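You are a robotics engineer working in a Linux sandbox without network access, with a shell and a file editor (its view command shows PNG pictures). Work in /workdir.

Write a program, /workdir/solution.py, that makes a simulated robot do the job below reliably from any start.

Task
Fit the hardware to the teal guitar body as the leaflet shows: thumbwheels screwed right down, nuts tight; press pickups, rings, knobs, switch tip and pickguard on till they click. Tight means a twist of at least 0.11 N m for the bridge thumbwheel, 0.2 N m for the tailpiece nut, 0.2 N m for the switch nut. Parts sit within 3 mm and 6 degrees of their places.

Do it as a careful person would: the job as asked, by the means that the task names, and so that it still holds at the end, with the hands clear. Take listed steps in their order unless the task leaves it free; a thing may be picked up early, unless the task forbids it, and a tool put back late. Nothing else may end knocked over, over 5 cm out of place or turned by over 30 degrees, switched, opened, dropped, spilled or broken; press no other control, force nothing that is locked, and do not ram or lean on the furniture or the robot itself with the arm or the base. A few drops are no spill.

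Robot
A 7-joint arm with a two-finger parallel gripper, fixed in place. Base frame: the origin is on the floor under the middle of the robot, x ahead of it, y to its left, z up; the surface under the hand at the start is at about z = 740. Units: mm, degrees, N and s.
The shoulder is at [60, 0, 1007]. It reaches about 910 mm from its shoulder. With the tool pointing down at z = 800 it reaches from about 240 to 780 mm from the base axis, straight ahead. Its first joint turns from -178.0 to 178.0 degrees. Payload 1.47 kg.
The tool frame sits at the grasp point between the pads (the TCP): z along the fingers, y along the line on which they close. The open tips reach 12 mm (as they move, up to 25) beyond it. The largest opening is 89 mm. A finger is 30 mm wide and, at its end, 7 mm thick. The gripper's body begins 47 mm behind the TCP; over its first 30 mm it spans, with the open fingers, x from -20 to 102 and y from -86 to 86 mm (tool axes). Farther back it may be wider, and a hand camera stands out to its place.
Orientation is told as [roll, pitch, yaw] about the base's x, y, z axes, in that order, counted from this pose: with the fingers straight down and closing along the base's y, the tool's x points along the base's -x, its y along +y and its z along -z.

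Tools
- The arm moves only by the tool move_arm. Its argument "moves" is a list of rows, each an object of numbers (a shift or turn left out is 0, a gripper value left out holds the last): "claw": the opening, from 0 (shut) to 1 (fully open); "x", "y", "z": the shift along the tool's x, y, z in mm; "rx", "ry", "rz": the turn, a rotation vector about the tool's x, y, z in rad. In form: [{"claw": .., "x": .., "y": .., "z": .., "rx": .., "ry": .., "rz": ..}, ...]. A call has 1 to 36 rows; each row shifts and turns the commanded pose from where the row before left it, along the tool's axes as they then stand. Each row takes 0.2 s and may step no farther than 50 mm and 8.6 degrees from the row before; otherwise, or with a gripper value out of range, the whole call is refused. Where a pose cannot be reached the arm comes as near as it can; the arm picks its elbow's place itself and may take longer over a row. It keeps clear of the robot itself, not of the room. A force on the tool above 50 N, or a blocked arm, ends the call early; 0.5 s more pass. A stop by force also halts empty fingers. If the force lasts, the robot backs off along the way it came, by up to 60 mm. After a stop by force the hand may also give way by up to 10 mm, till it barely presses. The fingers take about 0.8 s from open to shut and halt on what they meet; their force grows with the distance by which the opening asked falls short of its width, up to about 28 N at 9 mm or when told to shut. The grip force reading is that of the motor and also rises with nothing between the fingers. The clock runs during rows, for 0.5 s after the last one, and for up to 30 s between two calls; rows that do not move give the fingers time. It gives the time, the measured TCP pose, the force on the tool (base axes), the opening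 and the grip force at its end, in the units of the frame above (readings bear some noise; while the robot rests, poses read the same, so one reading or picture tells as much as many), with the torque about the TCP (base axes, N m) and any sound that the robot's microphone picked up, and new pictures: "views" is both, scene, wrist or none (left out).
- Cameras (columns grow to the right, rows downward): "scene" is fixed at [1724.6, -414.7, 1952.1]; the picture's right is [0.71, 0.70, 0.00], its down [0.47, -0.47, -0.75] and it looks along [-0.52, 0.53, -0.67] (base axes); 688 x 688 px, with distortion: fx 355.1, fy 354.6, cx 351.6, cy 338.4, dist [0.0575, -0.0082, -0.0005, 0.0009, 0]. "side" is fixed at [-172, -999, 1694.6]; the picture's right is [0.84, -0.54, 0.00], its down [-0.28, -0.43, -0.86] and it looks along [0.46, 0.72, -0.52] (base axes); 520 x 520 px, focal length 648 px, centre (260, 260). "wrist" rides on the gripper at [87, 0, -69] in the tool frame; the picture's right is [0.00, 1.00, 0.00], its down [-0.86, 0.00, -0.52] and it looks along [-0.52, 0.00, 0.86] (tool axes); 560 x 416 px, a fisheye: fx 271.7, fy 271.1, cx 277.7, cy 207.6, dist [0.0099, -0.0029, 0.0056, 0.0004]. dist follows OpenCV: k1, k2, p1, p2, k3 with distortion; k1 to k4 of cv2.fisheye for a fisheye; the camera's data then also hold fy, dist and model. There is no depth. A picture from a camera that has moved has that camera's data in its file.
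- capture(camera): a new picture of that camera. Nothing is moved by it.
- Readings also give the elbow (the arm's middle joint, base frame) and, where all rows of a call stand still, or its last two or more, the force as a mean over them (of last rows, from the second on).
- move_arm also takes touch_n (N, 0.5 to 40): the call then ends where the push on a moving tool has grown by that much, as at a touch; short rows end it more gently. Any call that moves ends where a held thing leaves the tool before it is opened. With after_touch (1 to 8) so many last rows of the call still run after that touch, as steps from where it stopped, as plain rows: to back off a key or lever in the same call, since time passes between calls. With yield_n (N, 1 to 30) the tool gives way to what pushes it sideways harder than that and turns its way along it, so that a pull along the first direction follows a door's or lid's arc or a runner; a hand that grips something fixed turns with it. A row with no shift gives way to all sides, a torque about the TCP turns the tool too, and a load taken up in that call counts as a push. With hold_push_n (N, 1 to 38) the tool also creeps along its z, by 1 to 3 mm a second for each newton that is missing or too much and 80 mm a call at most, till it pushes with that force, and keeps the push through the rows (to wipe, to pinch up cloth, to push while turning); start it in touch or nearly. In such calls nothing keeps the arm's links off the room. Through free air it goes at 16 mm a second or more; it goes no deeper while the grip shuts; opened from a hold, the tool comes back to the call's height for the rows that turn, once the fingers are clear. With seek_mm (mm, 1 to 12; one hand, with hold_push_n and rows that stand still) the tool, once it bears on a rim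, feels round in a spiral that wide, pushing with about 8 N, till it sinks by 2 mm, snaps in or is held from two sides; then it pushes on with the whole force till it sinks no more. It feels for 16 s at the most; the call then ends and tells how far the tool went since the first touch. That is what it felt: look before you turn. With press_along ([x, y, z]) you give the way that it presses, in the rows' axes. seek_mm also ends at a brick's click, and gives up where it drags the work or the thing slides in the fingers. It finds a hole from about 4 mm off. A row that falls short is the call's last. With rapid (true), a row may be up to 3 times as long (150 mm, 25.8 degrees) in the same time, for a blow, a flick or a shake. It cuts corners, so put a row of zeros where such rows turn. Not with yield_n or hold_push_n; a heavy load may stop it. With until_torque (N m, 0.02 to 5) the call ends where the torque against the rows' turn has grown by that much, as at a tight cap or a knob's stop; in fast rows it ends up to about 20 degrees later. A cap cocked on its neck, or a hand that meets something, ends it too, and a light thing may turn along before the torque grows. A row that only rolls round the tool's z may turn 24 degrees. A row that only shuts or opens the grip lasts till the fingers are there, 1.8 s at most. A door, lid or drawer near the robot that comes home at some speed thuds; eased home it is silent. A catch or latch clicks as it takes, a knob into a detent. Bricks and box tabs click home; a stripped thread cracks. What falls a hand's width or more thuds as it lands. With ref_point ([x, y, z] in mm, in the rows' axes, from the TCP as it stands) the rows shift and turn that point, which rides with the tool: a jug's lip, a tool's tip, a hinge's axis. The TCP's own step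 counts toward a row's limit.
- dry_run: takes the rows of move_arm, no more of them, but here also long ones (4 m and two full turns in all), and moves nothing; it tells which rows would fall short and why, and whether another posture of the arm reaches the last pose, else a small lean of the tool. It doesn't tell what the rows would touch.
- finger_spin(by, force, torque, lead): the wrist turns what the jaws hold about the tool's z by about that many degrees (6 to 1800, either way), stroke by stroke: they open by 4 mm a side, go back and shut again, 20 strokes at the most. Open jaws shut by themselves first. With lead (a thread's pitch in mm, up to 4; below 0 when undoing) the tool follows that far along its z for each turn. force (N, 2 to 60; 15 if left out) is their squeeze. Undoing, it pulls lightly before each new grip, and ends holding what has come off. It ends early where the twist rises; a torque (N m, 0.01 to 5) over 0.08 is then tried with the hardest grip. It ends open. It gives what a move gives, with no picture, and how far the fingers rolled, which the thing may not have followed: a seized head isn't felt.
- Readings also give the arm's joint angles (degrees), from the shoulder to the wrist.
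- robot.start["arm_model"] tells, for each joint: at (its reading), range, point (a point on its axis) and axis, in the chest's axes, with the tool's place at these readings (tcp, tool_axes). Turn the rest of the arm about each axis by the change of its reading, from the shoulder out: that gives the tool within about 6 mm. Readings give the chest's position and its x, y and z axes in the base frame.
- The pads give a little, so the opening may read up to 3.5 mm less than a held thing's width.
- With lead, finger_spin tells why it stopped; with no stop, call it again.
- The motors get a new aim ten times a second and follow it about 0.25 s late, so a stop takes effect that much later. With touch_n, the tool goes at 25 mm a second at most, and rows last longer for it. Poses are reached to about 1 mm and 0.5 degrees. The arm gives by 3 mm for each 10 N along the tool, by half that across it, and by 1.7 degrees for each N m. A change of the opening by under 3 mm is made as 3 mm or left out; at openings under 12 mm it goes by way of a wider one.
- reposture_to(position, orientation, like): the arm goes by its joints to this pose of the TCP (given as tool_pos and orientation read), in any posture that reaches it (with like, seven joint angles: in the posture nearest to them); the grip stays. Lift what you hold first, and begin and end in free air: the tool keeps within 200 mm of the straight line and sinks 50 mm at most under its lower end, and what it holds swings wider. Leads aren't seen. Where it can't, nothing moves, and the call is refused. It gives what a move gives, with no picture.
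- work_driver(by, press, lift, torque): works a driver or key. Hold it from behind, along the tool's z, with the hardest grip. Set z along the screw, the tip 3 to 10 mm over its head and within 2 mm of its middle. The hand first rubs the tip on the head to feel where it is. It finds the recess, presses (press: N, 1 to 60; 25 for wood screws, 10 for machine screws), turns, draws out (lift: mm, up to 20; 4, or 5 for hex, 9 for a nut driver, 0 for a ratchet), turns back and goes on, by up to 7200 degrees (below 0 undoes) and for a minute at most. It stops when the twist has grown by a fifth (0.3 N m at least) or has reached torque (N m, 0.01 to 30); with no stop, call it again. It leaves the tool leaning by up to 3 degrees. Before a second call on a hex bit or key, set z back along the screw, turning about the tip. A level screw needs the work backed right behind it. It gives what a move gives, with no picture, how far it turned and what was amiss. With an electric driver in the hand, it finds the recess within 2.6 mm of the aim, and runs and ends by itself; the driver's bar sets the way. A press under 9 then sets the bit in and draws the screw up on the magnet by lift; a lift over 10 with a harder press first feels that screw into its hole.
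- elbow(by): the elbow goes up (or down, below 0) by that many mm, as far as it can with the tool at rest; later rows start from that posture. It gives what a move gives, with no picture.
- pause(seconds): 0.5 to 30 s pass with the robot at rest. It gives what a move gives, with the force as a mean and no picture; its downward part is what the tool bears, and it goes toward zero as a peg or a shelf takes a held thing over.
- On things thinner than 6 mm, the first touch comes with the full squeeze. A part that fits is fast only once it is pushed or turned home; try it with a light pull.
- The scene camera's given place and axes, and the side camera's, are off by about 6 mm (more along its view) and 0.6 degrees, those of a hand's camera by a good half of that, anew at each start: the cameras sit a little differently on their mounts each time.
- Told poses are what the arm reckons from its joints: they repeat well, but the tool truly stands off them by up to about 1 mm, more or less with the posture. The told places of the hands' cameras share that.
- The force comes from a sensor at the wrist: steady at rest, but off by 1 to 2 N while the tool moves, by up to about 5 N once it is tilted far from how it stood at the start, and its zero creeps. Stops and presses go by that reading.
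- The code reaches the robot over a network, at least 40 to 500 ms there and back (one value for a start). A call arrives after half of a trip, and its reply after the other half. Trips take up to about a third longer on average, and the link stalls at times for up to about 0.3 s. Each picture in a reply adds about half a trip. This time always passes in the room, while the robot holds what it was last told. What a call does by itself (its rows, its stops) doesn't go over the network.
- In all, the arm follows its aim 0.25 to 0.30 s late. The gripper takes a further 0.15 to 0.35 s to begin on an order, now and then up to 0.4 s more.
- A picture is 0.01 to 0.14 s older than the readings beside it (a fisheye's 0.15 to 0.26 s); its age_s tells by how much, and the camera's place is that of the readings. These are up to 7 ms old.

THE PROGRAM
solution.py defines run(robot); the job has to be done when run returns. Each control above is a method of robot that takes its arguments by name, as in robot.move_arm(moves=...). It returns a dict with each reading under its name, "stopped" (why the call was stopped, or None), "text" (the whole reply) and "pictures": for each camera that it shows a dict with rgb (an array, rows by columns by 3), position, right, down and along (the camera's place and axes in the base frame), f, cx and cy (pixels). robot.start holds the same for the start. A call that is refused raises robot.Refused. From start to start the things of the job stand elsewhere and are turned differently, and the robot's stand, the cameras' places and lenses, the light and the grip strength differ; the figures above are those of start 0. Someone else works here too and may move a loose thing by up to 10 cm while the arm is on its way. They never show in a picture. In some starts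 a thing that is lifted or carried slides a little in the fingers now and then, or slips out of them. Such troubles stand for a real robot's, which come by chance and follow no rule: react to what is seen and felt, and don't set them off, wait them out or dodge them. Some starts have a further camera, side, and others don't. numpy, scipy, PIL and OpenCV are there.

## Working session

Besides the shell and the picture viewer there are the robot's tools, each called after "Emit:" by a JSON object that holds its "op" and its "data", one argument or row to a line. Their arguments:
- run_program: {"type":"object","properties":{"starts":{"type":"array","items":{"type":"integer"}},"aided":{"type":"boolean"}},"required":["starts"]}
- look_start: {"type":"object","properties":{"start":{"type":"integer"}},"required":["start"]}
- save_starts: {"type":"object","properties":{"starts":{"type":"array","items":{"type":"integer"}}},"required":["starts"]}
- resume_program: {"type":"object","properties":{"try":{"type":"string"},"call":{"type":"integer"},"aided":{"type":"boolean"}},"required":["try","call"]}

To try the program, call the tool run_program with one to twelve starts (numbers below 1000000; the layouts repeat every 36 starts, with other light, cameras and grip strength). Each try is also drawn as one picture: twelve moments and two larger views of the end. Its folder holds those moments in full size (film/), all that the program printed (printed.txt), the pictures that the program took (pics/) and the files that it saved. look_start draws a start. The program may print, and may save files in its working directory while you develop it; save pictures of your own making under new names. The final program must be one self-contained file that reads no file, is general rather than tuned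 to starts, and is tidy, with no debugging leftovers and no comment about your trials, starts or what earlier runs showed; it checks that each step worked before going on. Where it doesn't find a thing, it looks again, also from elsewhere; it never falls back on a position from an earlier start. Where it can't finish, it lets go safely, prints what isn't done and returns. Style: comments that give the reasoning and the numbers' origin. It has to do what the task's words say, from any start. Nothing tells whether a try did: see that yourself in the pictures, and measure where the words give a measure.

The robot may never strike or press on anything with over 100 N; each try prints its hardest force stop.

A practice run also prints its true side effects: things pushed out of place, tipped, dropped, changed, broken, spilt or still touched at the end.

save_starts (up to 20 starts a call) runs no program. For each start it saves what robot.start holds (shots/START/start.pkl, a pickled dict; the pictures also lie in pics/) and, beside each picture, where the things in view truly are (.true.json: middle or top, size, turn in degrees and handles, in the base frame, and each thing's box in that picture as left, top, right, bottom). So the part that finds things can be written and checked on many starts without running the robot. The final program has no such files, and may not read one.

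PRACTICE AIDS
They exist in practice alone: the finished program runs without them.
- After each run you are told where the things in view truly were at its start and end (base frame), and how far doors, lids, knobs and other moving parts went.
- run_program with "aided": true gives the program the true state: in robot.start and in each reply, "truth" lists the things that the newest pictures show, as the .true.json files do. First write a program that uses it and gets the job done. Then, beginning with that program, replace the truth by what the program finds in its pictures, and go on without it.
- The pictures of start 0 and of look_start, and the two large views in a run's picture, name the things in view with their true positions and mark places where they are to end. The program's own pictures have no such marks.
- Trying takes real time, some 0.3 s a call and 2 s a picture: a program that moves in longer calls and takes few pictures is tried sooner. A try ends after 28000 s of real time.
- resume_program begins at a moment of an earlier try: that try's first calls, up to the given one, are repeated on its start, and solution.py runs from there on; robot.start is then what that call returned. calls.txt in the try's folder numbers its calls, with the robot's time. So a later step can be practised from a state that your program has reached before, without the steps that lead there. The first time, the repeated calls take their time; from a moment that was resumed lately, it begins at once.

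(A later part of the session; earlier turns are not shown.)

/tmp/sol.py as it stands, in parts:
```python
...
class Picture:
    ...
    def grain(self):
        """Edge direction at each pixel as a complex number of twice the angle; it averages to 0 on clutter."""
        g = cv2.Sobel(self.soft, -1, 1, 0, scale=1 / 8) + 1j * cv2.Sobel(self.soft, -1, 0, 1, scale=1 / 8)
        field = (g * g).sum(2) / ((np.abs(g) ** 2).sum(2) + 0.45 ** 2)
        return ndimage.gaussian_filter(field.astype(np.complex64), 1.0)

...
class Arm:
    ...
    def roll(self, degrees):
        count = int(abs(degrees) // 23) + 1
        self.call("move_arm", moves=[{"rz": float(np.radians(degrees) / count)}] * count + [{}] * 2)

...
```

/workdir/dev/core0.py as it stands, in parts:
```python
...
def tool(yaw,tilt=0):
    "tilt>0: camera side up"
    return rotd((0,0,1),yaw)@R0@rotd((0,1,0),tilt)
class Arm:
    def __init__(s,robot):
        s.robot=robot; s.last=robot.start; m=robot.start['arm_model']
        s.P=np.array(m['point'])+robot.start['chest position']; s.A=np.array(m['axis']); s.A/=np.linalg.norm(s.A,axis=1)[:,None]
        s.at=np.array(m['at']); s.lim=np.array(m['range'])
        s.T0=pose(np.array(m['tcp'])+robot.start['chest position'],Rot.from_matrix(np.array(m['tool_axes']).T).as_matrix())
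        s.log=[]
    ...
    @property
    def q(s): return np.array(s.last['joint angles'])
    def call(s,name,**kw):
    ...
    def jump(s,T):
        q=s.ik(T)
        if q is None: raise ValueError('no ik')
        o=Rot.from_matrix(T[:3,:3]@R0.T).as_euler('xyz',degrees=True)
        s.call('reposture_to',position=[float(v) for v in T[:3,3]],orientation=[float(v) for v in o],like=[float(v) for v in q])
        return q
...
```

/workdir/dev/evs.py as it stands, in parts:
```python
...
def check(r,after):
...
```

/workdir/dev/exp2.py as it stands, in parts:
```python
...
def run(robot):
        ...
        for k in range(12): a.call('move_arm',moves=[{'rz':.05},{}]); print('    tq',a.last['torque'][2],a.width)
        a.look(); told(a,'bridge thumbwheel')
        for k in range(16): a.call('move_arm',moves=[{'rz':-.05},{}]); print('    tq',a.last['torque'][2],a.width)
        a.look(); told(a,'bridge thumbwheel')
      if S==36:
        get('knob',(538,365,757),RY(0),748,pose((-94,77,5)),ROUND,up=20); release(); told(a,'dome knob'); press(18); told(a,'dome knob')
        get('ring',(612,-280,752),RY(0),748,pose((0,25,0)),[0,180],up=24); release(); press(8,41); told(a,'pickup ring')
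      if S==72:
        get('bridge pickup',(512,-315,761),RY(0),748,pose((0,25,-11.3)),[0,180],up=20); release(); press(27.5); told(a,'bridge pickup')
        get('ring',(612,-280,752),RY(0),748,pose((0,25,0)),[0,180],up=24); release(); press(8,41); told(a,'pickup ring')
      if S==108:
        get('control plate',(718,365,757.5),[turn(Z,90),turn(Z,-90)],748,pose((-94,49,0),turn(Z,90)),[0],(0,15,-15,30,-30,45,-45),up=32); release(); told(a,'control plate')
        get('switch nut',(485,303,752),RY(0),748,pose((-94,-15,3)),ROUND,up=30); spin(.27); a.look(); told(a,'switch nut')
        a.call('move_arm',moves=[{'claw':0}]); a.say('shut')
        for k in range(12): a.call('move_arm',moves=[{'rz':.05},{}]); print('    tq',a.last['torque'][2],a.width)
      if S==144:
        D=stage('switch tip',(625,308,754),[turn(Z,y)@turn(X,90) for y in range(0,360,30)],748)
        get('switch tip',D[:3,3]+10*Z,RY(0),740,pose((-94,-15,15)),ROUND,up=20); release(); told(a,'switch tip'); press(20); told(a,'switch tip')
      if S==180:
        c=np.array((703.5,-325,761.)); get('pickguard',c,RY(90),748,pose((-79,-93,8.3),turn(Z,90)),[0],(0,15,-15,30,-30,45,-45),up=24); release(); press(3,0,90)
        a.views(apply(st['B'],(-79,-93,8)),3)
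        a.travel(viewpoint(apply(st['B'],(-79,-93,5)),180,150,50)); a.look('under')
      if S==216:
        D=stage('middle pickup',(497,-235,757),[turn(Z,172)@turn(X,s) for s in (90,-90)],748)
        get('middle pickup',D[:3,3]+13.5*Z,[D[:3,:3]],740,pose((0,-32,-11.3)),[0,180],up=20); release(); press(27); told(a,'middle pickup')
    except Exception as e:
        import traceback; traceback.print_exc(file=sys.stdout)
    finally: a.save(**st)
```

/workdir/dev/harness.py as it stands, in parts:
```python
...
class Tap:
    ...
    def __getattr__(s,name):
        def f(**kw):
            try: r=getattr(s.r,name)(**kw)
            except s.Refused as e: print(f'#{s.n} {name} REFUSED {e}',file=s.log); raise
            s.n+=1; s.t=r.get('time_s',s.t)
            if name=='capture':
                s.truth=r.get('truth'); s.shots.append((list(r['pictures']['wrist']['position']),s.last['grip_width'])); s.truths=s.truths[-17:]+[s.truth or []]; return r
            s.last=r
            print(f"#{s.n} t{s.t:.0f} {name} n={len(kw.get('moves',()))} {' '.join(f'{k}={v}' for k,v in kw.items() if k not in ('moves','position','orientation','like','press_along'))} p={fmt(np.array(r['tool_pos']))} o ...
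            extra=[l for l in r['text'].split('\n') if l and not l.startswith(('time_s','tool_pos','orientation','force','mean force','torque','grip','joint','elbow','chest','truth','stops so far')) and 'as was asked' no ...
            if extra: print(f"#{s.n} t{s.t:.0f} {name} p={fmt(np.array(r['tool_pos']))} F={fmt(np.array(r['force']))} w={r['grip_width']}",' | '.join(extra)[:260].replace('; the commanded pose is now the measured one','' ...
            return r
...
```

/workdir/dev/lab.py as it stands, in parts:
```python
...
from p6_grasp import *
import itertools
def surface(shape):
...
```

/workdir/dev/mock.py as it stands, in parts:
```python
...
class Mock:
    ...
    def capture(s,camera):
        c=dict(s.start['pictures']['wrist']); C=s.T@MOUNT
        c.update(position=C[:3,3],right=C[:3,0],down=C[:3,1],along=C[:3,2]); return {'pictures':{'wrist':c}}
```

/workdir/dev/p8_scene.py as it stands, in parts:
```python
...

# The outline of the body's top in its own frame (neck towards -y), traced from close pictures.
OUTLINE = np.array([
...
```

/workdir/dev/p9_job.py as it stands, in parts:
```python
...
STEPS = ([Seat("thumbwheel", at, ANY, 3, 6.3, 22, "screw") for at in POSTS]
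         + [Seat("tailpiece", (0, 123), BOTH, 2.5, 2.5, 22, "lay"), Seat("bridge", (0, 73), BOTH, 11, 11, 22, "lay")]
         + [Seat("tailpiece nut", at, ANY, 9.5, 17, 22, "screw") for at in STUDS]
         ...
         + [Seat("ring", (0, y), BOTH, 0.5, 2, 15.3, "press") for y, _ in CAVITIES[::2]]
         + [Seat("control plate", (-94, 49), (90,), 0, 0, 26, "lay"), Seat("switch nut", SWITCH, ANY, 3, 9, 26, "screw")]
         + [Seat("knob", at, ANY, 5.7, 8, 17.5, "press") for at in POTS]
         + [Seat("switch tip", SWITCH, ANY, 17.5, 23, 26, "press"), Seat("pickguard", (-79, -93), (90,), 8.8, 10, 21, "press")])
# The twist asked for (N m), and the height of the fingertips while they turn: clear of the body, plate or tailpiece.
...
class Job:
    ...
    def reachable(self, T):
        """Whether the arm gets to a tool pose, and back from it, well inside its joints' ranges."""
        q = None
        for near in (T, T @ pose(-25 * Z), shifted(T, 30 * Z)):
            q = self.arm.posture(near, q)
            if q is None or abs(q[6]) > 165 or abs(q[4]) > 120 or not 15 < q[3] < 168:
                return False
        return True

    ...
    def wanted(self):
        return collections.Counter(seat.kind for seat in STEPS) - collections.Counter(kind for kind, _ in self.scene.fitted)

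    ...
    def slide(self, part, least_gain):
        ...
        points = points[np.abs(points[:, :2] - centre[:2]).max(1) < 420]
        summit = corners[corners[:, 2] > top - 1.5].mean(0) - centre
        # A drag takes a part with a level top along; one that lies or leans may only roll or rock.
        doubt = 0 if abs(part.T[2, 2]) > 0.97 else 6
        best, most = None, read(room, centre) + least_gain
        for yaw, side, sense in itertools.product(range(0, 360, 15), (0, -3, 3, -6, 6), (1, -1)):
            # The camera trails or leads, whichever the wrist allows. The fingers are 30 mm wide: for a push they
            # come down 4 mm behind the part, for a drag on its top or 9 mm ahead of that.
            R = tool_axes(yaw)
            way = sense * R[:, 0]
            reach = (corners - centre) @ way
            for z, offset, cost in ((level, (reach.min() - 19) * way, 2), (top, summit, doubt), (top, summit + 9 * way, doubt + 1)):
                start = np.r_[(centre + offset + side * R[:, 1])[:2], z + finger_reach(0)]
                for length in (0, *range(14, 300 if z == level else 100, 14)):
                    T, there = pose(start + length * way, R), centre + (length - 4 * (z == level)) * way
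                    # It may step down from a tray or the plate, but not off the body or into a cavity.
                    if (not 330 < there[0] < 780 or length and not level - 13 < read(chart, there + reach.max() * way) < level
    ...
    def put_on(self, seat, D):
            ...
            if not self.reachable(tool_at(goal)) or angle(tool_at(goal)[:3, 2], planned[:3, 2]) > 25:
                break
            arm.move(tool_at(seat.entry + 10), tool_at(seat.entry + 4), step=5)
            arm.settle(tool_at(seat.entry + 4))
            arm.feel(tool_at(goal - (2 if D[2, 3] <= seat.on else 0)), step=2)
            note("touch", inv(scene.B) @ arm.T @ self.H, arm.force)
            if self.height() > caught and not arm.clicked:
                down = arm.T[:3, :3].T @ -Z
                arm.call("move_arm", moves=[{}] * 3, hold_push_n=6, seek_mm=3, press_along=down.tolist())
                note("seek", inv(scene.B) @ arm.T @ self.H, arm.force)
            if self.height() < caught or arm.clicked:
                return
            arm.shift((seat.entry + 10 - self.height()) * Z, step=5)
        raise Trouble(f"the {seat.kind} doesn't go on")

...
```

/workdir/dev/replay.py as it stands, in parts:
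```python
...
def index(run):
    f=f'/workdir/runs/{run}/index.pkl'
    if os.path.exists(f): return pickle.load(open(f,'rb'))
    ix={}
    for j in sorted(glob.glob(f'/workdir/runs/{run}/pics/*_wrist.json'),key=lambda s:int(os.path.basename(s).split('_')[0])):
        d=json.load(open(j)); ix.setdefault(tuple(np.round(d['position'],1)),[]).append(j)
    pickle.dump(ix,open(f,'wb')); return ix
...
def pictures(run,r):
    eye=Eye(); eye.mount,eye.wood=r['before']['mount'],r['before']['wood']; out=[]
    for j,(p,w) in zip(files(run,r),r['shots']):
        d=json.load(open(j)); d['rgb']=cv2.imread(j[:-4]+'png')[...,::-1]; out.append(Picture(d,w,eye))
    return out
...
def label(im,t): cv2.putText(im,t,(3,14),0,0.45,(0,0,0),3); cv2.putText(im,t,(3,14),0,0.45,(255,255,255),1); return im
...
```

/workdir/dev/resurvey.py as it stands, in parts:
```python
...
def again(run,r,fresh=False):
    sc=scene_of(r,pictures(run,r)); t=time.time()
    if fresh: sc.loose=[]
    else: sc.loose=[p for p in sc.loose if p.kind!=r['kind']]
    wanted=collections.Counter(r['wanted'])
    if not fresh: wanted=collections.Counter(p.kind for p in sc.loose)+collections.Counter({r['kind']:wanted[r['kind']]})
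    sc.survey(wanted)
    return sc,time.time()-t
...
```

```bash
cd /workdir; cp -r dev old/dev_b023; cd dev
cat > p1_geom.py <<'E'
"""Fits the hardware to the teal guitar body, in the order of the leaflet.

All seeing is done with the wrist camera. Colour gives the rough place of a thing; its exact pose comes from
fitting the edges of its known shape to pictures from several sides. Each part is taken (and first stood upright
on the bench if it lies otherwise), measured again in the fingers, lowered onto its seat by feel, and then screwed,
pressed or laid. A step counts as done only when a twist, a click or a look says so; else it is tried again.

Units are mm, degrees and N. A pose is a 4 by 4 matrix. A part's own frame has x along its length, z up, and its
origin under its middle; the body's has y along the strings, away from the neck, and its origin on the top face.
"""
import collections
import functools
import itertools

import cv2
import numpy as np
from scipy import ndimage
from scipy.linalg import block_diag
from scipy.spatial import ConvexHull
from scipy.spatial.distance import cdist
from scipy.spatial.transform import Rotation

NOTES = []  # dev


def note(*things):  # dev
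    for hook in NOTES:  # dev
        hook(*things)  # dev


# ---------------------------------------------------------------- Poses

X, Y, Z = np.eye(3)


def turn(axis, degrees):
    """Rotation matrix about a unit axis."""
    return cv2.Rodrigues(np.radians(degrees) * np.asarray(axis, float))[0]


def rotvec(R):
    return Rotation.from_matrix(R).as_rotvec()


def pose(p=(0, 0, 0), R=np.eye(3)):
    T = np.eye(4)
    T[:3, :3], T[:3, 3] = R, p
    return T


def inv(T):
    return pose(-T[:3, :3].T @ T[:3, 3], T[:3, :3].T)


def apply(T, points):
    return np.asarray(points, float) @ T[:3, :3].T + T[:3, 3]


def shifted(T, by):
    """The pose moved by a vector of the frame that it is given in."""
    return pose(T[:3, 3] + by, T[:3, :3])


def nudged(T, step):
    """The pose shifted by step[:3] and turned about its own origin by step[3:] (rad)."""
    return pose(T[:3, 3] + step[:3], cv2.Rodrigues(np.array(step[3:6], float))[0] @ T[:3, :3])


def gap(A, B):
    """Distance and angle between two poses."""
    return np.linalg.norm(A[:3, 3] - B[:3, 3]), np.degrees(np.linalg.norm(rotvec(A[:3, :3].T @ B[:3, :3])))


def unit(v):
    return v / np.maximum(np.linalg.norm(v, axis=-1, keepdims=True), 1e-9)


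def angle(a, b):
    return float(np.degrees(np.arccos(np.clip(unit(a) @ unit(b), -1, 1))))


def align(a, b):
    """The smallest rotation that takes direction a to direction b."""
    axis = np.cross(a, b)
    if np.linalg.norm(axis) < 1e-6:
        axis = np.cross(a, X if abs(a[0]) < 0.7 else Y)
    return turn(unit(axis), angle(a, b))


def ramp(value, none, full):
    """A soft threshold: 0 at `none` and beyond, 1 at `full` and beyond."""
    return np.clip((value - none) / (full - none), 0, 1)
E
cat > p2_shape.py <<'E'
from p1_geom import *


# ---------------------------------------------------------------- Shapes

def circle(radius, z, at=(0, 0), n=32):
    a = np.arange(n) * 2 * np.pi / n
    return np.c_[at[0] + radius * np.cos(a), at[1] + radius * np.sin(a), np.full(n, z)]


def rect(x_size, y_size, z, at=(0, 0), cut=0.0):
    """Corners of a rectangle at height z; `cut` chamfers them."""
    a, b = x_size / 2, y_size / 2
    half = [(a, cut - b), (a, b - cut), (a - cut, b), (cut - a, b)] if cut else [(a, -b), (a, b)]
    xy = np.r_[half, -np.array(half)] + at
    return np.c_[xy, np.full(len(xy), z)]


def block(x_size, y_size, z0, z1, at=(0, 0), cut=0.0):
    return np.r_[rect(x_size, y_size, z0, at, cut), rect(x_size, y_size, z1, at, cut)]


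def rod(diameter, z0, z1, at=(0, 0)):
    return np.r_[circle(diameter / 2, z0, at), circle(diameter / 2, z1, at)]


def disc(diameter, z, at=(0, 0), facing=1):
    """A round mark (a hole, pole or cap) on a face that looks up (1) or down (-1)."""
    return circle(diameter / 2, z, at, 16), facing * Z


def bores(diameter, top, places=((0, 0),)):
    """The marks of holes that go right through a part."""
    return [disc(diameter, z, at, facing) for at in places for z, facing in ((top, 1), (0, -1))]


class Solid:
    """A convex piece, kept as its corners, face planes and edges."""

    def __init__(self, corners):
        hull = ConvexHull(corners)
        self.corners = corners[hull.vertices]
        self.planes = np.unique(hull.equations.round(5), axis=0)
        self.middle = (corners.min(0) + corners.max(0)) / 2
        self.radius = np.linalg.norm(corners - self.middle, axis=1).max()
        self.edges = []
        normals = hull.equations[:, :3]
        for i, (face, neighbours) in enumerate(zip(hull.simplices, hull.neighbors)):
            for k, j in enumerate(neighbours):
                if j > i and normals[i] @ normals[j] < 0.9999:
                    a, b = corners[np.delete(face, k)]
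                    self.edges.append((a, b, normals[i], normals[j]))

    def depth(self, points):
        """How far points lie inside (below 0: about that far outside)."""
        return -(points @ self.planes[:, :3].T + self.planes[:, 3]).max(-1)

    def hides(self, points, eye, margin):
        """Whether the piece, grown by `margin`, lies between the points and the eye."""
        rays = eye - points
        t = np.clip(((self.middle - points) * rays).sum(1) / (rays * rays).sum(1), 0, 1)
        near = np.linalg.norm(points + t[:, None] * rays - self.middle, axis=1) < self.radius + 2 * abs(margin)
        # Only rays that come near are clipped against the planes; what is left of a ray lies inside.
        height = points[near] @ self.planes[:, :3].T + self.planes[:, 3] - margin
        rate = rays[near] @ self.planes[:, :3].T
        cross = -height / np.where(np.abs(rate) < 1e-9, 1e-9, rate)
        enter = np.where(rate < -1e-9, cross, 0).max(1)
        leave = np.where(rate < -1e-9, 1, cross).min(1)
        near[near] = np.maximum(enter, 0) < np.minimum(leave, 1)
        return near


class Shape:
    """A rigid thing: convex pieces, and outlines drawn on its faces.

    `points` sample all of its edges, `step` apart; `core` are points well inside it.
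    """

    def __init__(self, pieces=(), marks=(), step=2.0):
        self.solids, self.marks = [Solid(np.asarray(p, float)) for p in pieces], marks
        # An edge of over 30 degrees shows as a crease; the facets of a round side show only as its silhouette.
        edges = [e + (e[2] @ e[3] < 0.85,) for s in self.solids for e in s.edges]
        for line, normal in marks:
            edges += [(a, b, normal, normal, True) for a, b in zip(line, np.roll(line, -1, 0))]
        rows = []
        for a, b, n1, n2, sharp in edges:
            count = max(1, round(np.linalg.norm(b - a) / step))
            for k in range(count):
                rows.append(np.r_[a + (b - a) * (k + 0.5) / count, (b - a) / count, n1, n2, sharp])
        rows = np.array(rows)
        self.points, self.spans, self.side1, self.side2 = np.split(rows[:, :12], 4, axis=1)
        self.sharp = rows[:, 12] > 0
        low, high = self.points.min(0), self.points.max(0)
        self.middle = (low + high) / 2
        inside = np.random.default_rng(0).uniform(low, high, (1000, 3))
        self.core = inside[np.max([s.depth(inside) for s in self.solids], 0) > 0.8][:60]

    def hides(self, points, eye, margin=-0.15):
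        """Whether the shape covers the points; the slight shrinking keeps it from covering its own edges."""
        hidden = np.zeros(len(points), bool)
        for solid in self.solids:
            hidden |= solid.hides(points, eye, margin)
        return hidden

    def facing(self, eye):
        """Indices of the edge samples that face the eye: creases, marks and the silhouette."""
        rays = unit(eye - self.points)
        f1, f2 = (rays * self.side1).sum(1), (rays * self.side2).sum(1)
        return np.flatnonzero(np.where(self.sharp, np.maximum(f1, f2) > 0.1, f1 * f2 < 0))

    def seen_from(self, eye):
        index = self.facing(eye)
        return index[~self.hides(self.points[index], eye)]


def joined(placed):
    """One shape made of several, given as (shape, pose)."""
    return Shape([apply(T, solid.corners) for shape, T in placed for solid in shape.solids],
                 [(apply(T, line), T[:3, :3] @ normal) for shape, T in placed for line, normal in shape.marks])


def finger_reach(width):
    """How far the tips lie beyond the TCP: they swing on 55 mm links, which gives 12 mm when open and 25 at most."""
    return np.sqrt(55 ** 2 - (width / 2 - 8.5) ** 2) - 29.85


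@functools.lru_cache(None)
def finger_shape(width):
    """Both fingers in the tool frame: a 30 by 7 mm plate, a rib behind it, and the links above."""
    tip, pieces = finger_reach(width), []
    for side in (1, -1):
        inner = side * width / 2
        pieces += [block(30, 7, tip - 40, tip, (0, inner + side * 3.5)),
                   block(20, 13, tip - 40, tip - 16, (0, inner + side * 6.5)),
                   np.r_[rect(34, 20, tip - 36, (0, inner + side * 16)), rect(40, 66, -60, (0, side * 47))]]
    return Shape(pieces, step=1000)


def fingertips(width):
    """The last millimetre of both fingers."""
    tip = finger_reach(width)
    return Shape([block(30, 7, tip - 1, tip, (0, side * (width / 2 + 3.5))) for side in (1, -1)], step=1000)
E
cat > p3_pic.py <<'E'
from p2_shape import *

# ---------------------------------------------------------------- Pictures

# The wrist camera on the tool, as the robot tells it: it looks 31 degrees in from the tool's z.
MOUNT = pose((86.66, 0, -69.38), turn(Y, -31.14) @ np.c_[Y, -X, Z])
COLUMNS = 560


class Eye:
    """What has to be learnt of the wrist camera: where it truly sits, and the colour that it gives the bench."""

    def __init__(self):
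        self.mount = MOUNT.copy()
        self.wood = np.zeros(3)


def log_colour(rgb):
    """Redness, blueness and brightness as logarithms, so that a cast or an exposure only shifts them."""
    r, g, b = np.moveaxis(np.log(rgb + np.float32(4)), -1, 0)
    return np.stack([r - g, b - g, g], -1)


def share(colour, tint):
    """How well a tint, counted from the bench's wood, goes with a colour or with any of several (0 to 1).

    The limits lie between the materials' own tints: against wood, steel, white and black ("plain") are bluer,
    gold and orange less blue, and teal far less red. Shade makes all things redder and less blue, which is taken out.
    """
    red, blue, light = np.moveaxis(tint, -1, 0)
    shade = np.minimum(light, 0)
    warm, cool = red + 0.08 * shade, blue - 0.15 * shade
    if colour == "plain":
        return ramp(cool, 0.12, 0.22) * ramp(red, 0.08 - 0.08 * shade, -0.04 - 0.08 * shade) * ramp(red, -0.7, -0.5)
    if colour == "pale":
        return share("plain", tint) * ramp(light, -2.0, -1.5)
    if colour == "dark":
        return share("plain", tint) * ramp(light, -0.6, -1.4)
    if colour == "cream":
        return (ramp(cool, 0.03, 0.1) * ramp(cool, 0.36, 0.28) * ramp(warm, 0.04, -0.02)
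                * ramp(light, -2.0, -1.5) * ramp(red, -0.7, -0.5))
    if colour == "gold":
        return (ramp(blue - 0.22 * shade + 2 * np.minimum(red, 0), -0.2, -0.35)
                * ramp(warm, 0.32, 0.22) * ramp(red, -0.5, -0.4))
    if colour == "orange":
        return ramp(cool, -0.2, -0.4) * ramp(warm, 0.15, 0.25)
    if colour == "teal":
        return ramp(red, -0.5, -0.8)
    if colour == "felt":
        return ramp(warm, 0.02, 0.1) * ramp(warm, 0.7, 0.6) * ramp(cool, 0.12, 0.22)
    if colour == "wood":
        return (ramp(np.abs(blue - 0.22 * shade), 0.2 - 0.06 * shade, 0.12 - 0.06 * shade)
                * ramp(np.abs(red + 0.11 * shade), 0.13, 0.08))
    return np.minimum(sum(share(c, tint) for c in colour.split()), 1)


def sample(image, pixels):
    """An image's values at any array of pixel positions (OpenCV takes them only as a rectangle of limited width)."""
    flat = pixels.reshape(-1, 2).astype(np.float32)
    count = len(flat)
    out = cv2.remap(image, np.resize(flat, (count // 1024 + 1, 1024, 2)), None, cv2.INTER_LINEAR,
                    borderMode=cv2.BORDER_REPLICATE)
    return out.reshape((-1,) + image.shape[2:])[:count].reshape(pixels.shape[:-1] + image.shape[2:])


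class Picture:
    """A picture of the wrist camera, with the tool's pose and the opening of the fingers at the time."""

    def __init__(self, data, width, eye):
        axes = Rotation.from_matrix(np.c_[data["right"], data["down"], data["along"]]).as_matrix()
        self.tool = pose(data["position"], axes) @ inv(MOUNT)
        self.eye, self.width, self.rgb = eye, width, data["rgb"]
        self.focal = np.array([data["f"], data["fy"]])
        self.centre = np.array([data["cx"], data["cy"]])
        self.dist = data["dist"]

    @property
    def camera(self):
        return self.tool @ self.eye.mount

    @functools.cached_property
    def soft(self):
        """The picture with its grain evened out: the root makes the noise alike in dark and bright parts."""
        return cv2.GaussianBlur(np.sqrt(self.rgb.astype(np.float32) + 6), (0, 0), 0.6)

    @functools.cached_property
    def tint(self):
        """Log colour against the bench's wood; the lit wood in this very picture sets the exposure."""
        tint = log_colour(self.soft ** 2 - 6) - self.eye.wood
        few = tint[::4, ::4].reshape(-1, 3)
        wood = few[(np.abs(few[:, 0]) < 0.06) & (np.abs(few[:, 1]) < 0.09) & (few[:, 2] > -1), 2]
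        return (tint - (0, 0, np.percentile(wood, 70) if len(wood) > 200 else 0)).astype(np.float32)

    @functools.cached_property
    def directions(self):
        """Edge direction at each pixel as a complex number of twice the angle; it averages to 0 on clutter."""
        g = cv2.Sobel(self.soft, -1, 1, 0, scale=1 / 8) + 1j * cv2.Sobel(self.soft, -1, 0, 1, scale=1 / 8)
        field = (g * g).sum(2) / ((np.abs(g) ** 2).sum(2) + 0.45 ** 2)   # slopes under 0.45 are mostly noise
        return ndimage.gaussian_filter(field.astype(np.complex64), 1.0)

    def project(self, points):
        """Pixels of points in the base frame, by OpenCV's fisheye model."""
        q = apply(inv(self.camera), points)
        r = np.maximum(np.hypot(q[..., 0], q[..., 1]), 1e-9)
        t = np.arctan2(r, q[..., 2])
        k, t2 = self.dist, t * t
        bent = t * (1 + t2 * (k[0] + t2 * (k[1] + t2 * (k[2] + t2 * k[3]))))
        return self.centre + self.focal * q[..., :2] * (bent / r)[..., None]

    def clear(self, points, pixels):
        """Whether points show: inside the lens's circle, above the gripper's body (row 360) and not behind a finger."""
        u, v = pixels[..., 0], pixels[..., 1]
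        ok = (u > 6) & (u < COLUMNS - 7) & (v > 6) & (v < 360) & (np.hypot(u - 278, v - 208) < 285)
        ok[ok] = ~finger_shape(round(self.width)).hides(apply(inv(self.tool), points[ok]), self.eye.mount[:3, 3], 0.6)
        return ok


# quality: the share of a shape's visible edges that the pictures bear out. Mere clutter gives about 0.25,
# the thing itself 0.5 to 0.8. evidence: the length of edge that is borne out beyond what clutter gives.
Fit = collections.namedtuple("Fit", "T quality evidence")
LIKELY, SURE = 0.42, 0.5


def edge_terms(pic, shape, T, reach, others):
    """Looks for each visible edge sample of a shape across its direction, up to `reach` pixels away.

    Returns the samples, the pixels that each moves across per mm of x, y and z, how far off its edge is found,
    how clear that edge is, and the sample's weight by its length; or None if no sample shows.
    """
    eye = pic.camera[:3, 3]
    index = shape.seen_from(apply(inv(T), eye))
    points, spans = apply(T, shape.points[index]), shape.spans[index] @ T[:3, :3].T
    pixels = pic.project(points)
    keep = pic.clear(points, pixels)
    for other, where in others:
        keep[keep] = ~other.hides(apply(inv(where), points[keep]), apply(inv(where), eye))
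    if not keep.any():
        return None
    points, spans, pixels = points[keep], spans[keep], pixels[keep]
    slope = (pic.project(points[:, None] + 0.1 * np.eye(3)) - pixels[:, None]) / 0.1
    along = np.einsum("ni,nij->nj", spans, slope)
    length = np.linalg.norm(along, axis=1)
    normal = unit(along)[:, ::-1] * (1, -1)
    # A profile across the edge in half pixels, averaged along it against the grain.
    offsets = np.arange(-reach - 1.5, reach + 1.51, 0.5)
    smear = unit(along) * np.clip(length, 2, 6)[:, None]
    grid = (pixels[:, None, None] + offsets[None, :, None, None] * normal[:, None, None]
            + np.array([-0.4, 0, 0.4])[None, None, :, None] * smear[:, None, None])
    profile = sample(pic.soft, grid).mean(2)
    strength = np.linalg.norm(profile[:, 3:] - profile[:, :-3], axis=2) / 1.5
    offsets = offsets[:-3] + 0.75
    # Of its peaks a strong and near one is taken, and placed between the samples by a parabola.
    mid = strength[:, 1:-1]
    peak = (mid >= strength[:, :-2]) & (mid > strength[:, 2:])
    merit = peak * mid / (mid + 1.0) * np.exp(-0.5 * (offsets[1:-1] / (0.7 * reach)) ** 2)
    best = merit.argmax(1) + 1
    a, b, c = (strength[np.arange(len(best)), best + k] for k in (-1, 0, 1))
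    miss = offsets[best] + 0.25 * np.clip((a - c) / np.minimum(a - 2 * b + c, -1e-6), -2, 2)
    clearness = (merit.max(1) > 0) * b * b / (b * b + 0.35 ** 2)
    return points, np.einsum("nij,nj->ni", slope, normal), miss, clearness, np.minimum(length, 5) / 3


def stiffness(sigma, axes=np.eye(3)):
    """Inverse covariance of a pose that is known to sigma: mm along, and degrees about, three axes."""
    both = block_diag(axes, axes)
    return both / np.r_[sigma[:3], np.radians(sigma[3:])] ** 2 @ both.T


def fit(pics, shape, T, reaches, sigma, axes=np.eye(3), others=(), eye=None):
    """Gauss-Newton fit of a shape's pose to the edges in the pictures, with one round for each reach (pixels).

    The pose is known beforehand to sigma; `others` are (shape, pose) of things that may hide it. With an eye,
    the camera's mount is fitted as well: the robot tells it only to about 4 mm and 0.5 degrees.
    """
    prior, hold = T, stiffness(sigma, axes)
    if eye:
        hold = block_diag(hold, stiffness((4, 4, 4, 0.5, 0.5, 0.5)))
    for reach in reaches:
        terms = []
        for pic in pics:
            edges = edge_terms(pic, shape, T, reach, others)
            if edges:
                points, pull = edges[:2]
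                rows = np.c_[pull, np.cross(points - T[:3, 3], pull)]
                if eye:
                    R = pic.tool[:3, :3]
                    rows = np.c_[rows, -pull @ R, -np.cross(points - pic.camera[:3, 3], pull) @ R]
                terms.append((rows, *edges[2:]))
        if not terms:
            return Fit(T, 0.0, 0.0)
        J, miss, clearness, size = map(np.concatenate, zip(*terms))
        back = np.r_[prior[:3, 3] - T[:3, 3], rotvec(prior[:3, :3] @ T[:3, :3].T)]
        if eye:
            back = np.r_[back, MOUNT[:3, 3] - eye.mount[:3, 3], rotvec(MOUNT[:3, :3] @ eye.mount[:3, :3].T)]
        step = np.zeros(J.shape[1])
        for scale in (0.6, 0.45, 0.3, 0.3):
            # Edges that don't agree with the rest count less and less.
            w = clearness * size / (1 + ((miss - J @ step) / (scale * reach)) ** 2) ** 2
            step = np.linalg.solve((J.T * w) @ J + hold, (J.T * w) @ miss + hold @ back)
        T = nudged(T, step[:6])
        if eye:
            eye.mount = nudged(eye.mount, step[6:])
    quality = (clearness * size * np.exp(-0.5 * ((miss - J @ step) / 0.8) ** 2)).sum() / size.sum()
    return Fit(T, quality, (quality - 0.25) * size.sum())
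E
cat > p4_parts.py <<'E'
from p3_pic import *

# ---------------------------------------------------------------- The kit
# All sizes are measured on the kit itself, in close pictures and between the fingers.

POSTS = [(-37, 73), (37, 73)]                   # for the thumbwheels and the bridge
STUDS = [(-41, 123), (41, 123)]                 # for the tailpiece and its nuts
POTS = [(-94, 117), (-94, 77), (-94, 37)]       # for the knobs
SWITCH = (-94, -15)
SOCKETS = [(-79, -69), (-79, -117)]             # for the pickguard's pegs
CAVITIES = [(25, 39), (-32, 19), (-89, 39)]     # y and width of each, from the bridge to the neck; 71 long, 12 deep
OUTLINE = np.array([                            # of the body's top, to about 2 mm
    (-104, 167), (-128, 140), (-140, 90), (-133, 31), (-117, -28), (-113, -80), (-115, -124), (-107, -150),
    (-98, -160), (-68, -148), (-46, -153), (-30, -193), (-27, -194), (-25, -134), (27, -134), (28, -194),
    (47, -164), (68, -166), (88, -190), (106, -183), (117, -137), (102, -46), (102, -23), (123, 49), (130, 87),
    (128, 116), (116, 147), (92, 170), (60, 182), (6, 189), (-52, 185), (-81, 178)], float)
GUARD = [(-44.5, 16), (-29, 22.5), (35, 18.5), (41, 10), (41, -16.5), (36, -21), (-35.5, -20.5), (-44, 9)]

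# What stands on the body or is cut into it; the last marks are the screw holes in the neck pocket.
BODY = Shape(
    [rod(d, 0, h, at) for at in POSTS for d, h in ((5, 22), (10.5, 3))]
    + [rod(d, 0, h, at) for at in STUDS for d, h in ((6, 22), (14, 2.5))]
    + [rod(d, 0, h, at) for at in POTS for d, h in ((5.7, 17.5), (8.4, 5))]
    + [rod(d, 0, h, SWITCH) for d, h in ((9, 11), (6.5, 15), (4, 26))]
    + [rod(12.7, 0, 8.3, at) for at in SOCKETS],
    [(rect(71, w, 0, (0, y)), Z) for y, w in CAVITIES] + [disc(8.5, 8.3, at) for at in SOCKETS]
    + [disc(4, -11.5, (x, y)) for x in (-16, 16) for y in (-146, -181)])
STRAP_BUTTON = Shape([block(14, 18, -30, -12, (0, 196))])


def pickup(width, bevel, rows, pole):
    cover = np.r_[rect(64, width - 6, 0), block(70, width, 3, 24, cut=3),
                  rect(70 - 2 * bevel, width - 2 * bevel, 27.2, cut=3 - bevel)]
    return Shape([cover], [disc(pole, 27.6, (x, y)) for x in range(-25, 26, 10) for y in rows])


SHAPES = {
    "thumbwheel": Shape([rod(22, 0, 8)], bores(4.7, 8)),
    "tailpiece nut": Shape([rod(14, 0, 4.5), rod(25, 4.5, 13.1)], bores(5.8, 13.1)),
    "switch nut": Shape([rod(25.9, 0, 8.8)], bores(10.5, 8.8)),
    "knob": Shape([np.r_[rod(21.9, 0, 15.2), circle(7.3, 18.6)]], [disc(7, 0, facing=-1)]),
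    "switch tip": Shape([np.r_[rod(12, 0, 16), circle(3.5, 20)]], [disc(6, 0, facing=-1)]),
    "tailpiece": Shape([block(104, 20, 0, 7), np.r_[block(52, 20, 7, 13), rect(45.3, 13.2, 16.3)]],
                       bores(8, 7, [(-41, 0), (41, 0)])),
    "bridge": Shape([block(88, 14.1, 0, 11)] + [block(7.8, 5.9, 11, 13, (x, 0)) for x in range(-25, 26, 10)],
                    bores(6, 11, [(-37, 0), (37, 0)])),
    "bridge pickup": pickup(38, 1.4, (-9, 9), 4.9),
    "middle pickup": pickup(18.2, 3, (0,), 4.4),
    "neck pickup": pickup(38, 3, (-9, 9), 5.5),
    "ring": Shape([block(82.3, 5.6, 1, 8.5, (0, y)) for y in (-22.4, 22.4)]
                  + [block(5.6, 50.4, 1, 8.5, (x, 0)) for x in (-38.35, 38.35)]),
    "control plate": Shape([block(172, 32, 0, 3)], bores(10.4, 3, [(x, 0) for x in (68, 28, -12, -64)])),
    "pickguard": Shape([[(x, y, z) for x, y in GUARD for z in (0, 3)]] + [rod(4.5, -7.7, 0, (x, 0)) for x in (-24, 24)],
                       [disc(4.5, 3, (x, 0)) for x in (-24, 24)]),
}
COLOURS = {"thumbwheel": "pale", "tailpiece nut": "gold", "switch nut": "plain", "knob": "plain",
           "switch tip": "orange", "tailpiece": "gold", "bridge": "pale gold", "bridge pickup": "plain",
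           "middle pickup": "pale", "neck pickup": "gold", "ring": "cream", "control plate": "pale", "pickguard": "pale"}
ROUND = ("thumbwheel", "switch nut", "tailpiece nut", "knob", "switch tip")
TWO_FACED = ("thumbwheel", "switch nut")   # these look alike from above and below, but go on one way up only
# The two 3 mm plates wait on stilts in their trays, with their lowest points this far above the felt.
STILTS = {"control plate": 8, "pickguard": 4.5}
# How a part may lie: turns from upright about its own x (its length, or a diameter), also when it leans on something.
RESTS = collections.defaultdict(lambda: (0, 15, 90, 180), {
    "thumbwheel": (0, 20, 40, 65, 90), "switch nut": (0, 20, 40, 65, 90),
    "tailpiece nut": (0, 20, 40, 65, 90, 115, 155, 180), "knob": (0, 20, 40, 70, 90, 110, 155, 180),
    "switch tip": (0, 70, 90, 110, 180), "middle pickup": (0, 20, 70, 90, 110, 180),
    "ring": (0, 12), "control plate": (0,), "pickguard": (0, -20, 20, 180)})
# Where the pads may bear: the closing axis (None: any diameter), the width, and two corners of the middle plane.
# The holds along z serve only to move a part that lies on its side.
HOLDS = {
    "thumbwheel": [(None, 22, (0, 0, 0), (0, 0, 8)), (Z, 8, (-7, -7, 4), (7, 7, 4))],
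    "tailpiece nut": [(None, 25, (0, 0, 4.5), (0, 0, 13)), (Z, 13, (-5, -5, 6.5), (5, 5, 6.5))],
    "switch nut": [(None, 26, (0, 0, 0), (0, 0, 8.8)), (Z, 8.8, (-9, -9, 4.4), (9, 9, 4.4))],
    "knob": [(None, 22, (0, 0, 0), (0, 0, 15)), (Z, 18.6, (-5, -5, 9.3), (5, 5, 9.3))],
    "switch tip": [(None, 12, (0, 0, 0), (0, 0, 16)), (Z, 20, (-2, -2, 10), (2, 2, 10))],
    "tailpiece": [(Y, 20, (-26, 0, 0), (26, 0, 13)), (Y, 20, (-52, 0, 0), (52, 0, 7)),
                  (Z, 16.3, (-22, -6, 8.1), (22, 6, 8.1))],
    "bridge": [(Y, 14, (-44, 0, 0), (44, 0, 11)), (Z, 12.5, (-44, -7, 6.2), (44, 7, 6.2))],
    "bridge pickup": [(Y, 38, (-32, 0, 3), (32, 0, 24)), (X, 70, (0, -16, 3), (0, 16, 24))],
    "middle pickup": [(Y, 18, (-32, 0, 3), (32, 0, 24)), (X, 70, (0, -6, 3), (0, 6, 24))],
    "neck pickup": [(Y, 38, (-32, 0, 3), (32, 0, 24)), (X, 70, (0, -16, 3), (0, 16, 24))],
    "ring": [(Y, 50.3, (-41, 0, 1), (41, 0, 8.5)), (X, 82.3, (0, -25, 1), (0, 25, 8.5))],
    "control plate": [(Y, 32, (-86, 0, 0), (86, 0, 3))],
    "pickguard": [(Y, 41.5, (-29, 0, 0), (35, 0, 3))],
}

# A part's place on the body, and the turns that it may have there. Heights are those of its underside over the
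# body's top. z: at home; on: on its post or in its cavity, before any screwing or pressing; entry: the highest
# at which it can catch on the way down.
Seat = collections.namedtuple("Seat", "kind at yaws z on entry how")
ANY, BOTH = range(0, 360, 30), (0, 180)
STEPS = (   # in the leaflet's order
    [Seat("thumbwheel", at, ANY, 3, 6.3, 22, "screw") for at in POSTS]
    + [Seat("tailpiece", (0, 123), BOTH, 2.5, 2.5, 22, "lay"), Seat("bridge", (0, 73), BOTH, 11, 11, 22, "lay")]
    + [Seat("tailpiece nut", at, ANY, 9.5, 17, 22, "screw") for at in STUDS]
    + [Seat(name + " pickup", (0, y), BOTH, -11.7, -10.3, 0, "press")
       for name, (y, _) in zip(("bridge", "middle", "neck"), CAVITIES)]
    + [Seat("ring", (0, y), BOTH, 0.5, 2, 15.3, "press") for y, _ in CAVITIES[::2]]
    + [Seat("control plate", (-94, 49), (90,), 0, 0, 26, "lay"), Seat("switch nut", SWITCH, ANY, 3, 9, 26, "screw")]
    + [Seat("knob", at, ANY, 5.7, 8, 17.5, "press") for at in POTS]
    + [Seat("switch tip", SWITCH, ANY, 17.5, 23, 26, "press"), Seat("pickguard", (-79, -93), (90,), 8.8, 10, 21, "press")])
# The twist that the task asks for (N m), and the height of the fingertips while they turn: clear of what lies below.
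SCREWS = {"thumbwheel": (0.11, 3.0), "tailpiece nut": (0.2, 19.8), "switch nut": (0.2, 4.8)}

# A part as it is seen: quality is that of its fit, hue the share of it that has its colour, merit ranks rival poses.
Part = collections.namedtuple("Part", "kind T quality hue merit", defaults=(1, 1, 1))


def middle(part):
    return apply(part.T, SHAPES[part.kind].middle)


def seat_pose(seat, z, yaw=None):
    """A part's pose on the body, at a height over its seat."""
    return pose((*seat.at, z), turn(Z, seat.yaws[0] if yaw is None else yaw))


def turned_over(kind, T):
    """The pose in which a part fills the same space, upside down."""
    return T @ pose(2 * SHAPES[kind].middle * (0, 1, 1), turn(X, 180))


def stood_up(T, pivot):
    """The pose, turned upright about a point of its own."""
    R = align(T[:3, 2], Z) @ T[:3, :3]
    return pose(apply(T, pivot) - R @ pivot, R)


def clashes(part, others):
    """Whether a fifth of the part lies in or right at one of the others, or the other way round."""
    def within(a, b):
        core = apply(inv(b.T) @ a.T, SHAPES[a.kind].core)
        return np.mean(np.max([s.depth(core) for s in SHAPES[b.kind].solids], 0) > -1) > 0.2

    return any(within(part, other) or within(other, part) for other in others)
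E
cat > p5_arm.py <<'E'
from p4_parts import *

# ---------------------------------------------------------------- The arm

DOWN = np.diag([-1.0, 1.0, -1.0])   # the tool's axes at orientation (0, 0, 0)
WIDEST = 89.0
# Corners of the gripper's body, the camera and the wrist, in the tool frame.
HAND = np.r_[rect(122, 172, -47, (41, 0)), rect(170, 172, -80, (40, 0)), rect(110, 110, -260)]
CRUISE = 835.0   # above this the hand moves freely: the fitted switch tip and the rim of the box end at 822


class Trouble(Exception):
    """A step that did not work."""


class Lost(Trouble):
    """A thing is not found, though it was looked for from several places."""


class Slip(Trouble):
    """The held part has left the fingers."""


class Stuck(Trouble):
    """A part doesn't come up under a light pull."""


class Refusal(Trouble):
    """The robot has refused a call."""


def tool_axes(yaw, tilt=0.0):
    """Fingers down, turned by yaw; a tilt above 0 raises the camera's side."""
    return turn(Z, yaw) @ DOWN @ turn(Y, tilt)


def rows_between(start, end, step):
    """Rows of move_arm for a straight line, each of at most `step` mm and 8 degrees."""
    spin, shift = rotvec(start[:3, :3].T @ end[:3, :3]), (end[:3, 3] - start[:3, 3]) @ start[:3, :3]
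    count = int(max(1, np.ceil(np.linalg.norm(shift) / step), np.ceil(np.degrees(np.linalg.norm(spin)) / 8)))
    return [row(np.r_[shift @ cv2.Rodrigues(spin * k / count)[0], spin] / count) for k in range(count)]


def row(step):
    return dict(zip(("x", "y", "z", "rx", "ry", "rz"), map(float, step)))


class Arm:
    """Moves to poses in the base frame, and keeps track of what the hand holds, hears and meets."""

    def __init__(self, robot):
        self.robot, self.last, self.eye = robot, robot.start, Eye()
        model, chest = robot.start["arm_model"], np.array(robot.start["chest position"])
        self.points, self.axes = np.array(model["point"]) + chest, unit(np.array(model["axis"], float))
        self.rest, self.limits = np.array(model["at"]), np.array(model["range"])
        self.rest_pose = pose(model["tcp"] + chest, Rotation.from_matrix(np.array(model["tool_axes"]).T).as_matrix())
        self.offsets = []              # from the told pose of the tool to that which goes with the told camera
        self.held = 0.0                # width of the held part
        self.load = np.zeros((0, 3))   # its edges, in the tool frame
        self.tall = np.zeros((0, 3))   # points on things that reach above the cruising height
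        self.bumps = []                # (shape, pose) of the fingertips where they met something unforeseen
        self.clicked = False           # whether a clip has snapped in, and not popped out again

    @property
    def told(self):
        R = Rotation.from_euler("xyz", self.last["orientation"], degrees=True).as_matrix()
        return pose(self.last["tool_pos"], R @ DOWN)

    @property
    def T(self):
        """The tool's pose, in the same frame as the pictures."""
        return nudged(self.told, np.mean(self.offsets, 0)) if self.offsets else self.told

    @property
    def q(self):
        return np.array(self.last["joint angles"])

    @property
    def width(self):
        return self.last["grip_width"]

    @property
    def force(self):
        return np.array(self.last.get("mean force", self.last["force"]))

    def forward(self, q):
        """The tool's pose at joint angles, and a point and the axis of each joint."""
        R, t, points, axes = np.eye(3), np.zeros(3), [], []
        for point, axis, change in zip(self.points, self.axes, q - self.rest):
            points.append(R @ point + t)
            axes.append(R @ axis)
            step = turn(axis, change)
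            t, R = t + R @ (point - step @ point), R @ step
        return pose(t, R) @ self.rest_pose, np.array(points), np.array(axes)

    def posture(self, T, seed=None):
        """Elbow-up joint angles for a tool pose, or None. The wrist's roll is left for the caller to check."""
        wrist = T[:3, 3] - 247 * T[:3, 2] - self.points[1]   # the wrist lies 247 mm behind the TCP
        if np.linalg.norm(wrist) > 790:
            return None
        if seed is None:
            q = np.array([np.degrees(np.arctan2(wrist[1], wrist[0])), 20, 0, 90, 0, 70, 0.0])
            now = self.forward(q)[0]
            now = align(now[:3, 2], T[:3, 2]) @ now[:3, :3]
            q[6] = np.degrees(np.arctan2(T[:3, 0] @ now[:, 1], T[:3, 0] @ now[:, 0]))
        else:
            q = seed.copy()
        # Damped least squares, with a radian counting as 300 mm; sparing the third joint keeps the elbow up.
        use = np.array([1, 1, 0.3, 1, 1, 1, 1])
        for _ in range(40):
            now, points, axes = self.forward(q)
            error = np.r_[T[:3, 3] - now[:3, 3], 300 * cv2.Rodrigues(T[:3, :3] @ now[:3, :3].T)[0][:, 0]]
            if np.linalg.norm(error) < 0.2:
                if seed is None:
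                    q[6] = (q[6] + 180) % 360 - 180
                return q if np.all(((q > self.limits[:, 0] + 3) & (q < self.limits[:, 1] - 3))[:6]) else None
            J = np.r_[np.cross(axes, now[:3, 3] - points).T, 300 * axes.T] * use
            step = np.degrees(use * (J.T @ np.linalg.solve(J @ J.T + 100 * np.eye(6), error)))
            q = q + step * min(1, 15 / np.abs(step).max())
            q[3] = max(q[3], 12)
        return None

    def reaches(self, T):
        """Whether the arm gets to a tool pose, and back from it, well inside its joints' ranges."""
        q = None
        for near in (T, T @ pose(-25 * Z), shifted(T, 30 * Z)):
            q = self.posture(near, q)
            if q is None or abs(q[6]) > 165 or abs(q[4]) > 120 or not 15 < q[3] < 168:
                return False
        return True

    def call(self, name, **arguments):
        """Any call that moves. It listens for the clips, and raises Slip if the held part is gone."""
        try:
            self.last = getattr(self.robot, name)(**arguments)
        except self.robot.Refused as why:
            raise Refusal(f"{name} was refused: {why}") from why
        for line in self.last["text"].splitlines():
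            for sound in re.findall("snap|click|pop", line) if line.startswith("heard") else ():
                self.clicked = sound != "pop"
        if self.held and (self.width < self.held / 2 or "left the tool" in str(self.last["stopped"])):
            self.forget_load()
            raise Slip("the part slipped out of the fingers")
        return self.last

    def forget_load(self):
        self.held, self.load = 0.0, np.zeros((0, 3))

    def bumped(self, why):
        """Notes where empty fingers have met something, so that the next try goes another way."""
        if not self.held:
            self.bumps.append((fingertips(round(self.width)), self.T))
        return Trouble(why)

    def look(self):
        pic, told = Picture(self.robot.capture(camera="wrist")["pictures"]["wrist"], self.width, self.eye), self.told
        self.offsets.append(np.r_[pic.tool[:3, 3] - told[:3, 3], rotvec(pic.tool[:3, :3] @ told[:3, :3].T)])
        return pic

    def grip(self, width):
        self.call("move_arm", moves=[{"claw": float(np.clip(width / WIDEST, 0, 1))}, {}, {}, {}])

    def move(self, *targets, step=40.0, still=2, **options):
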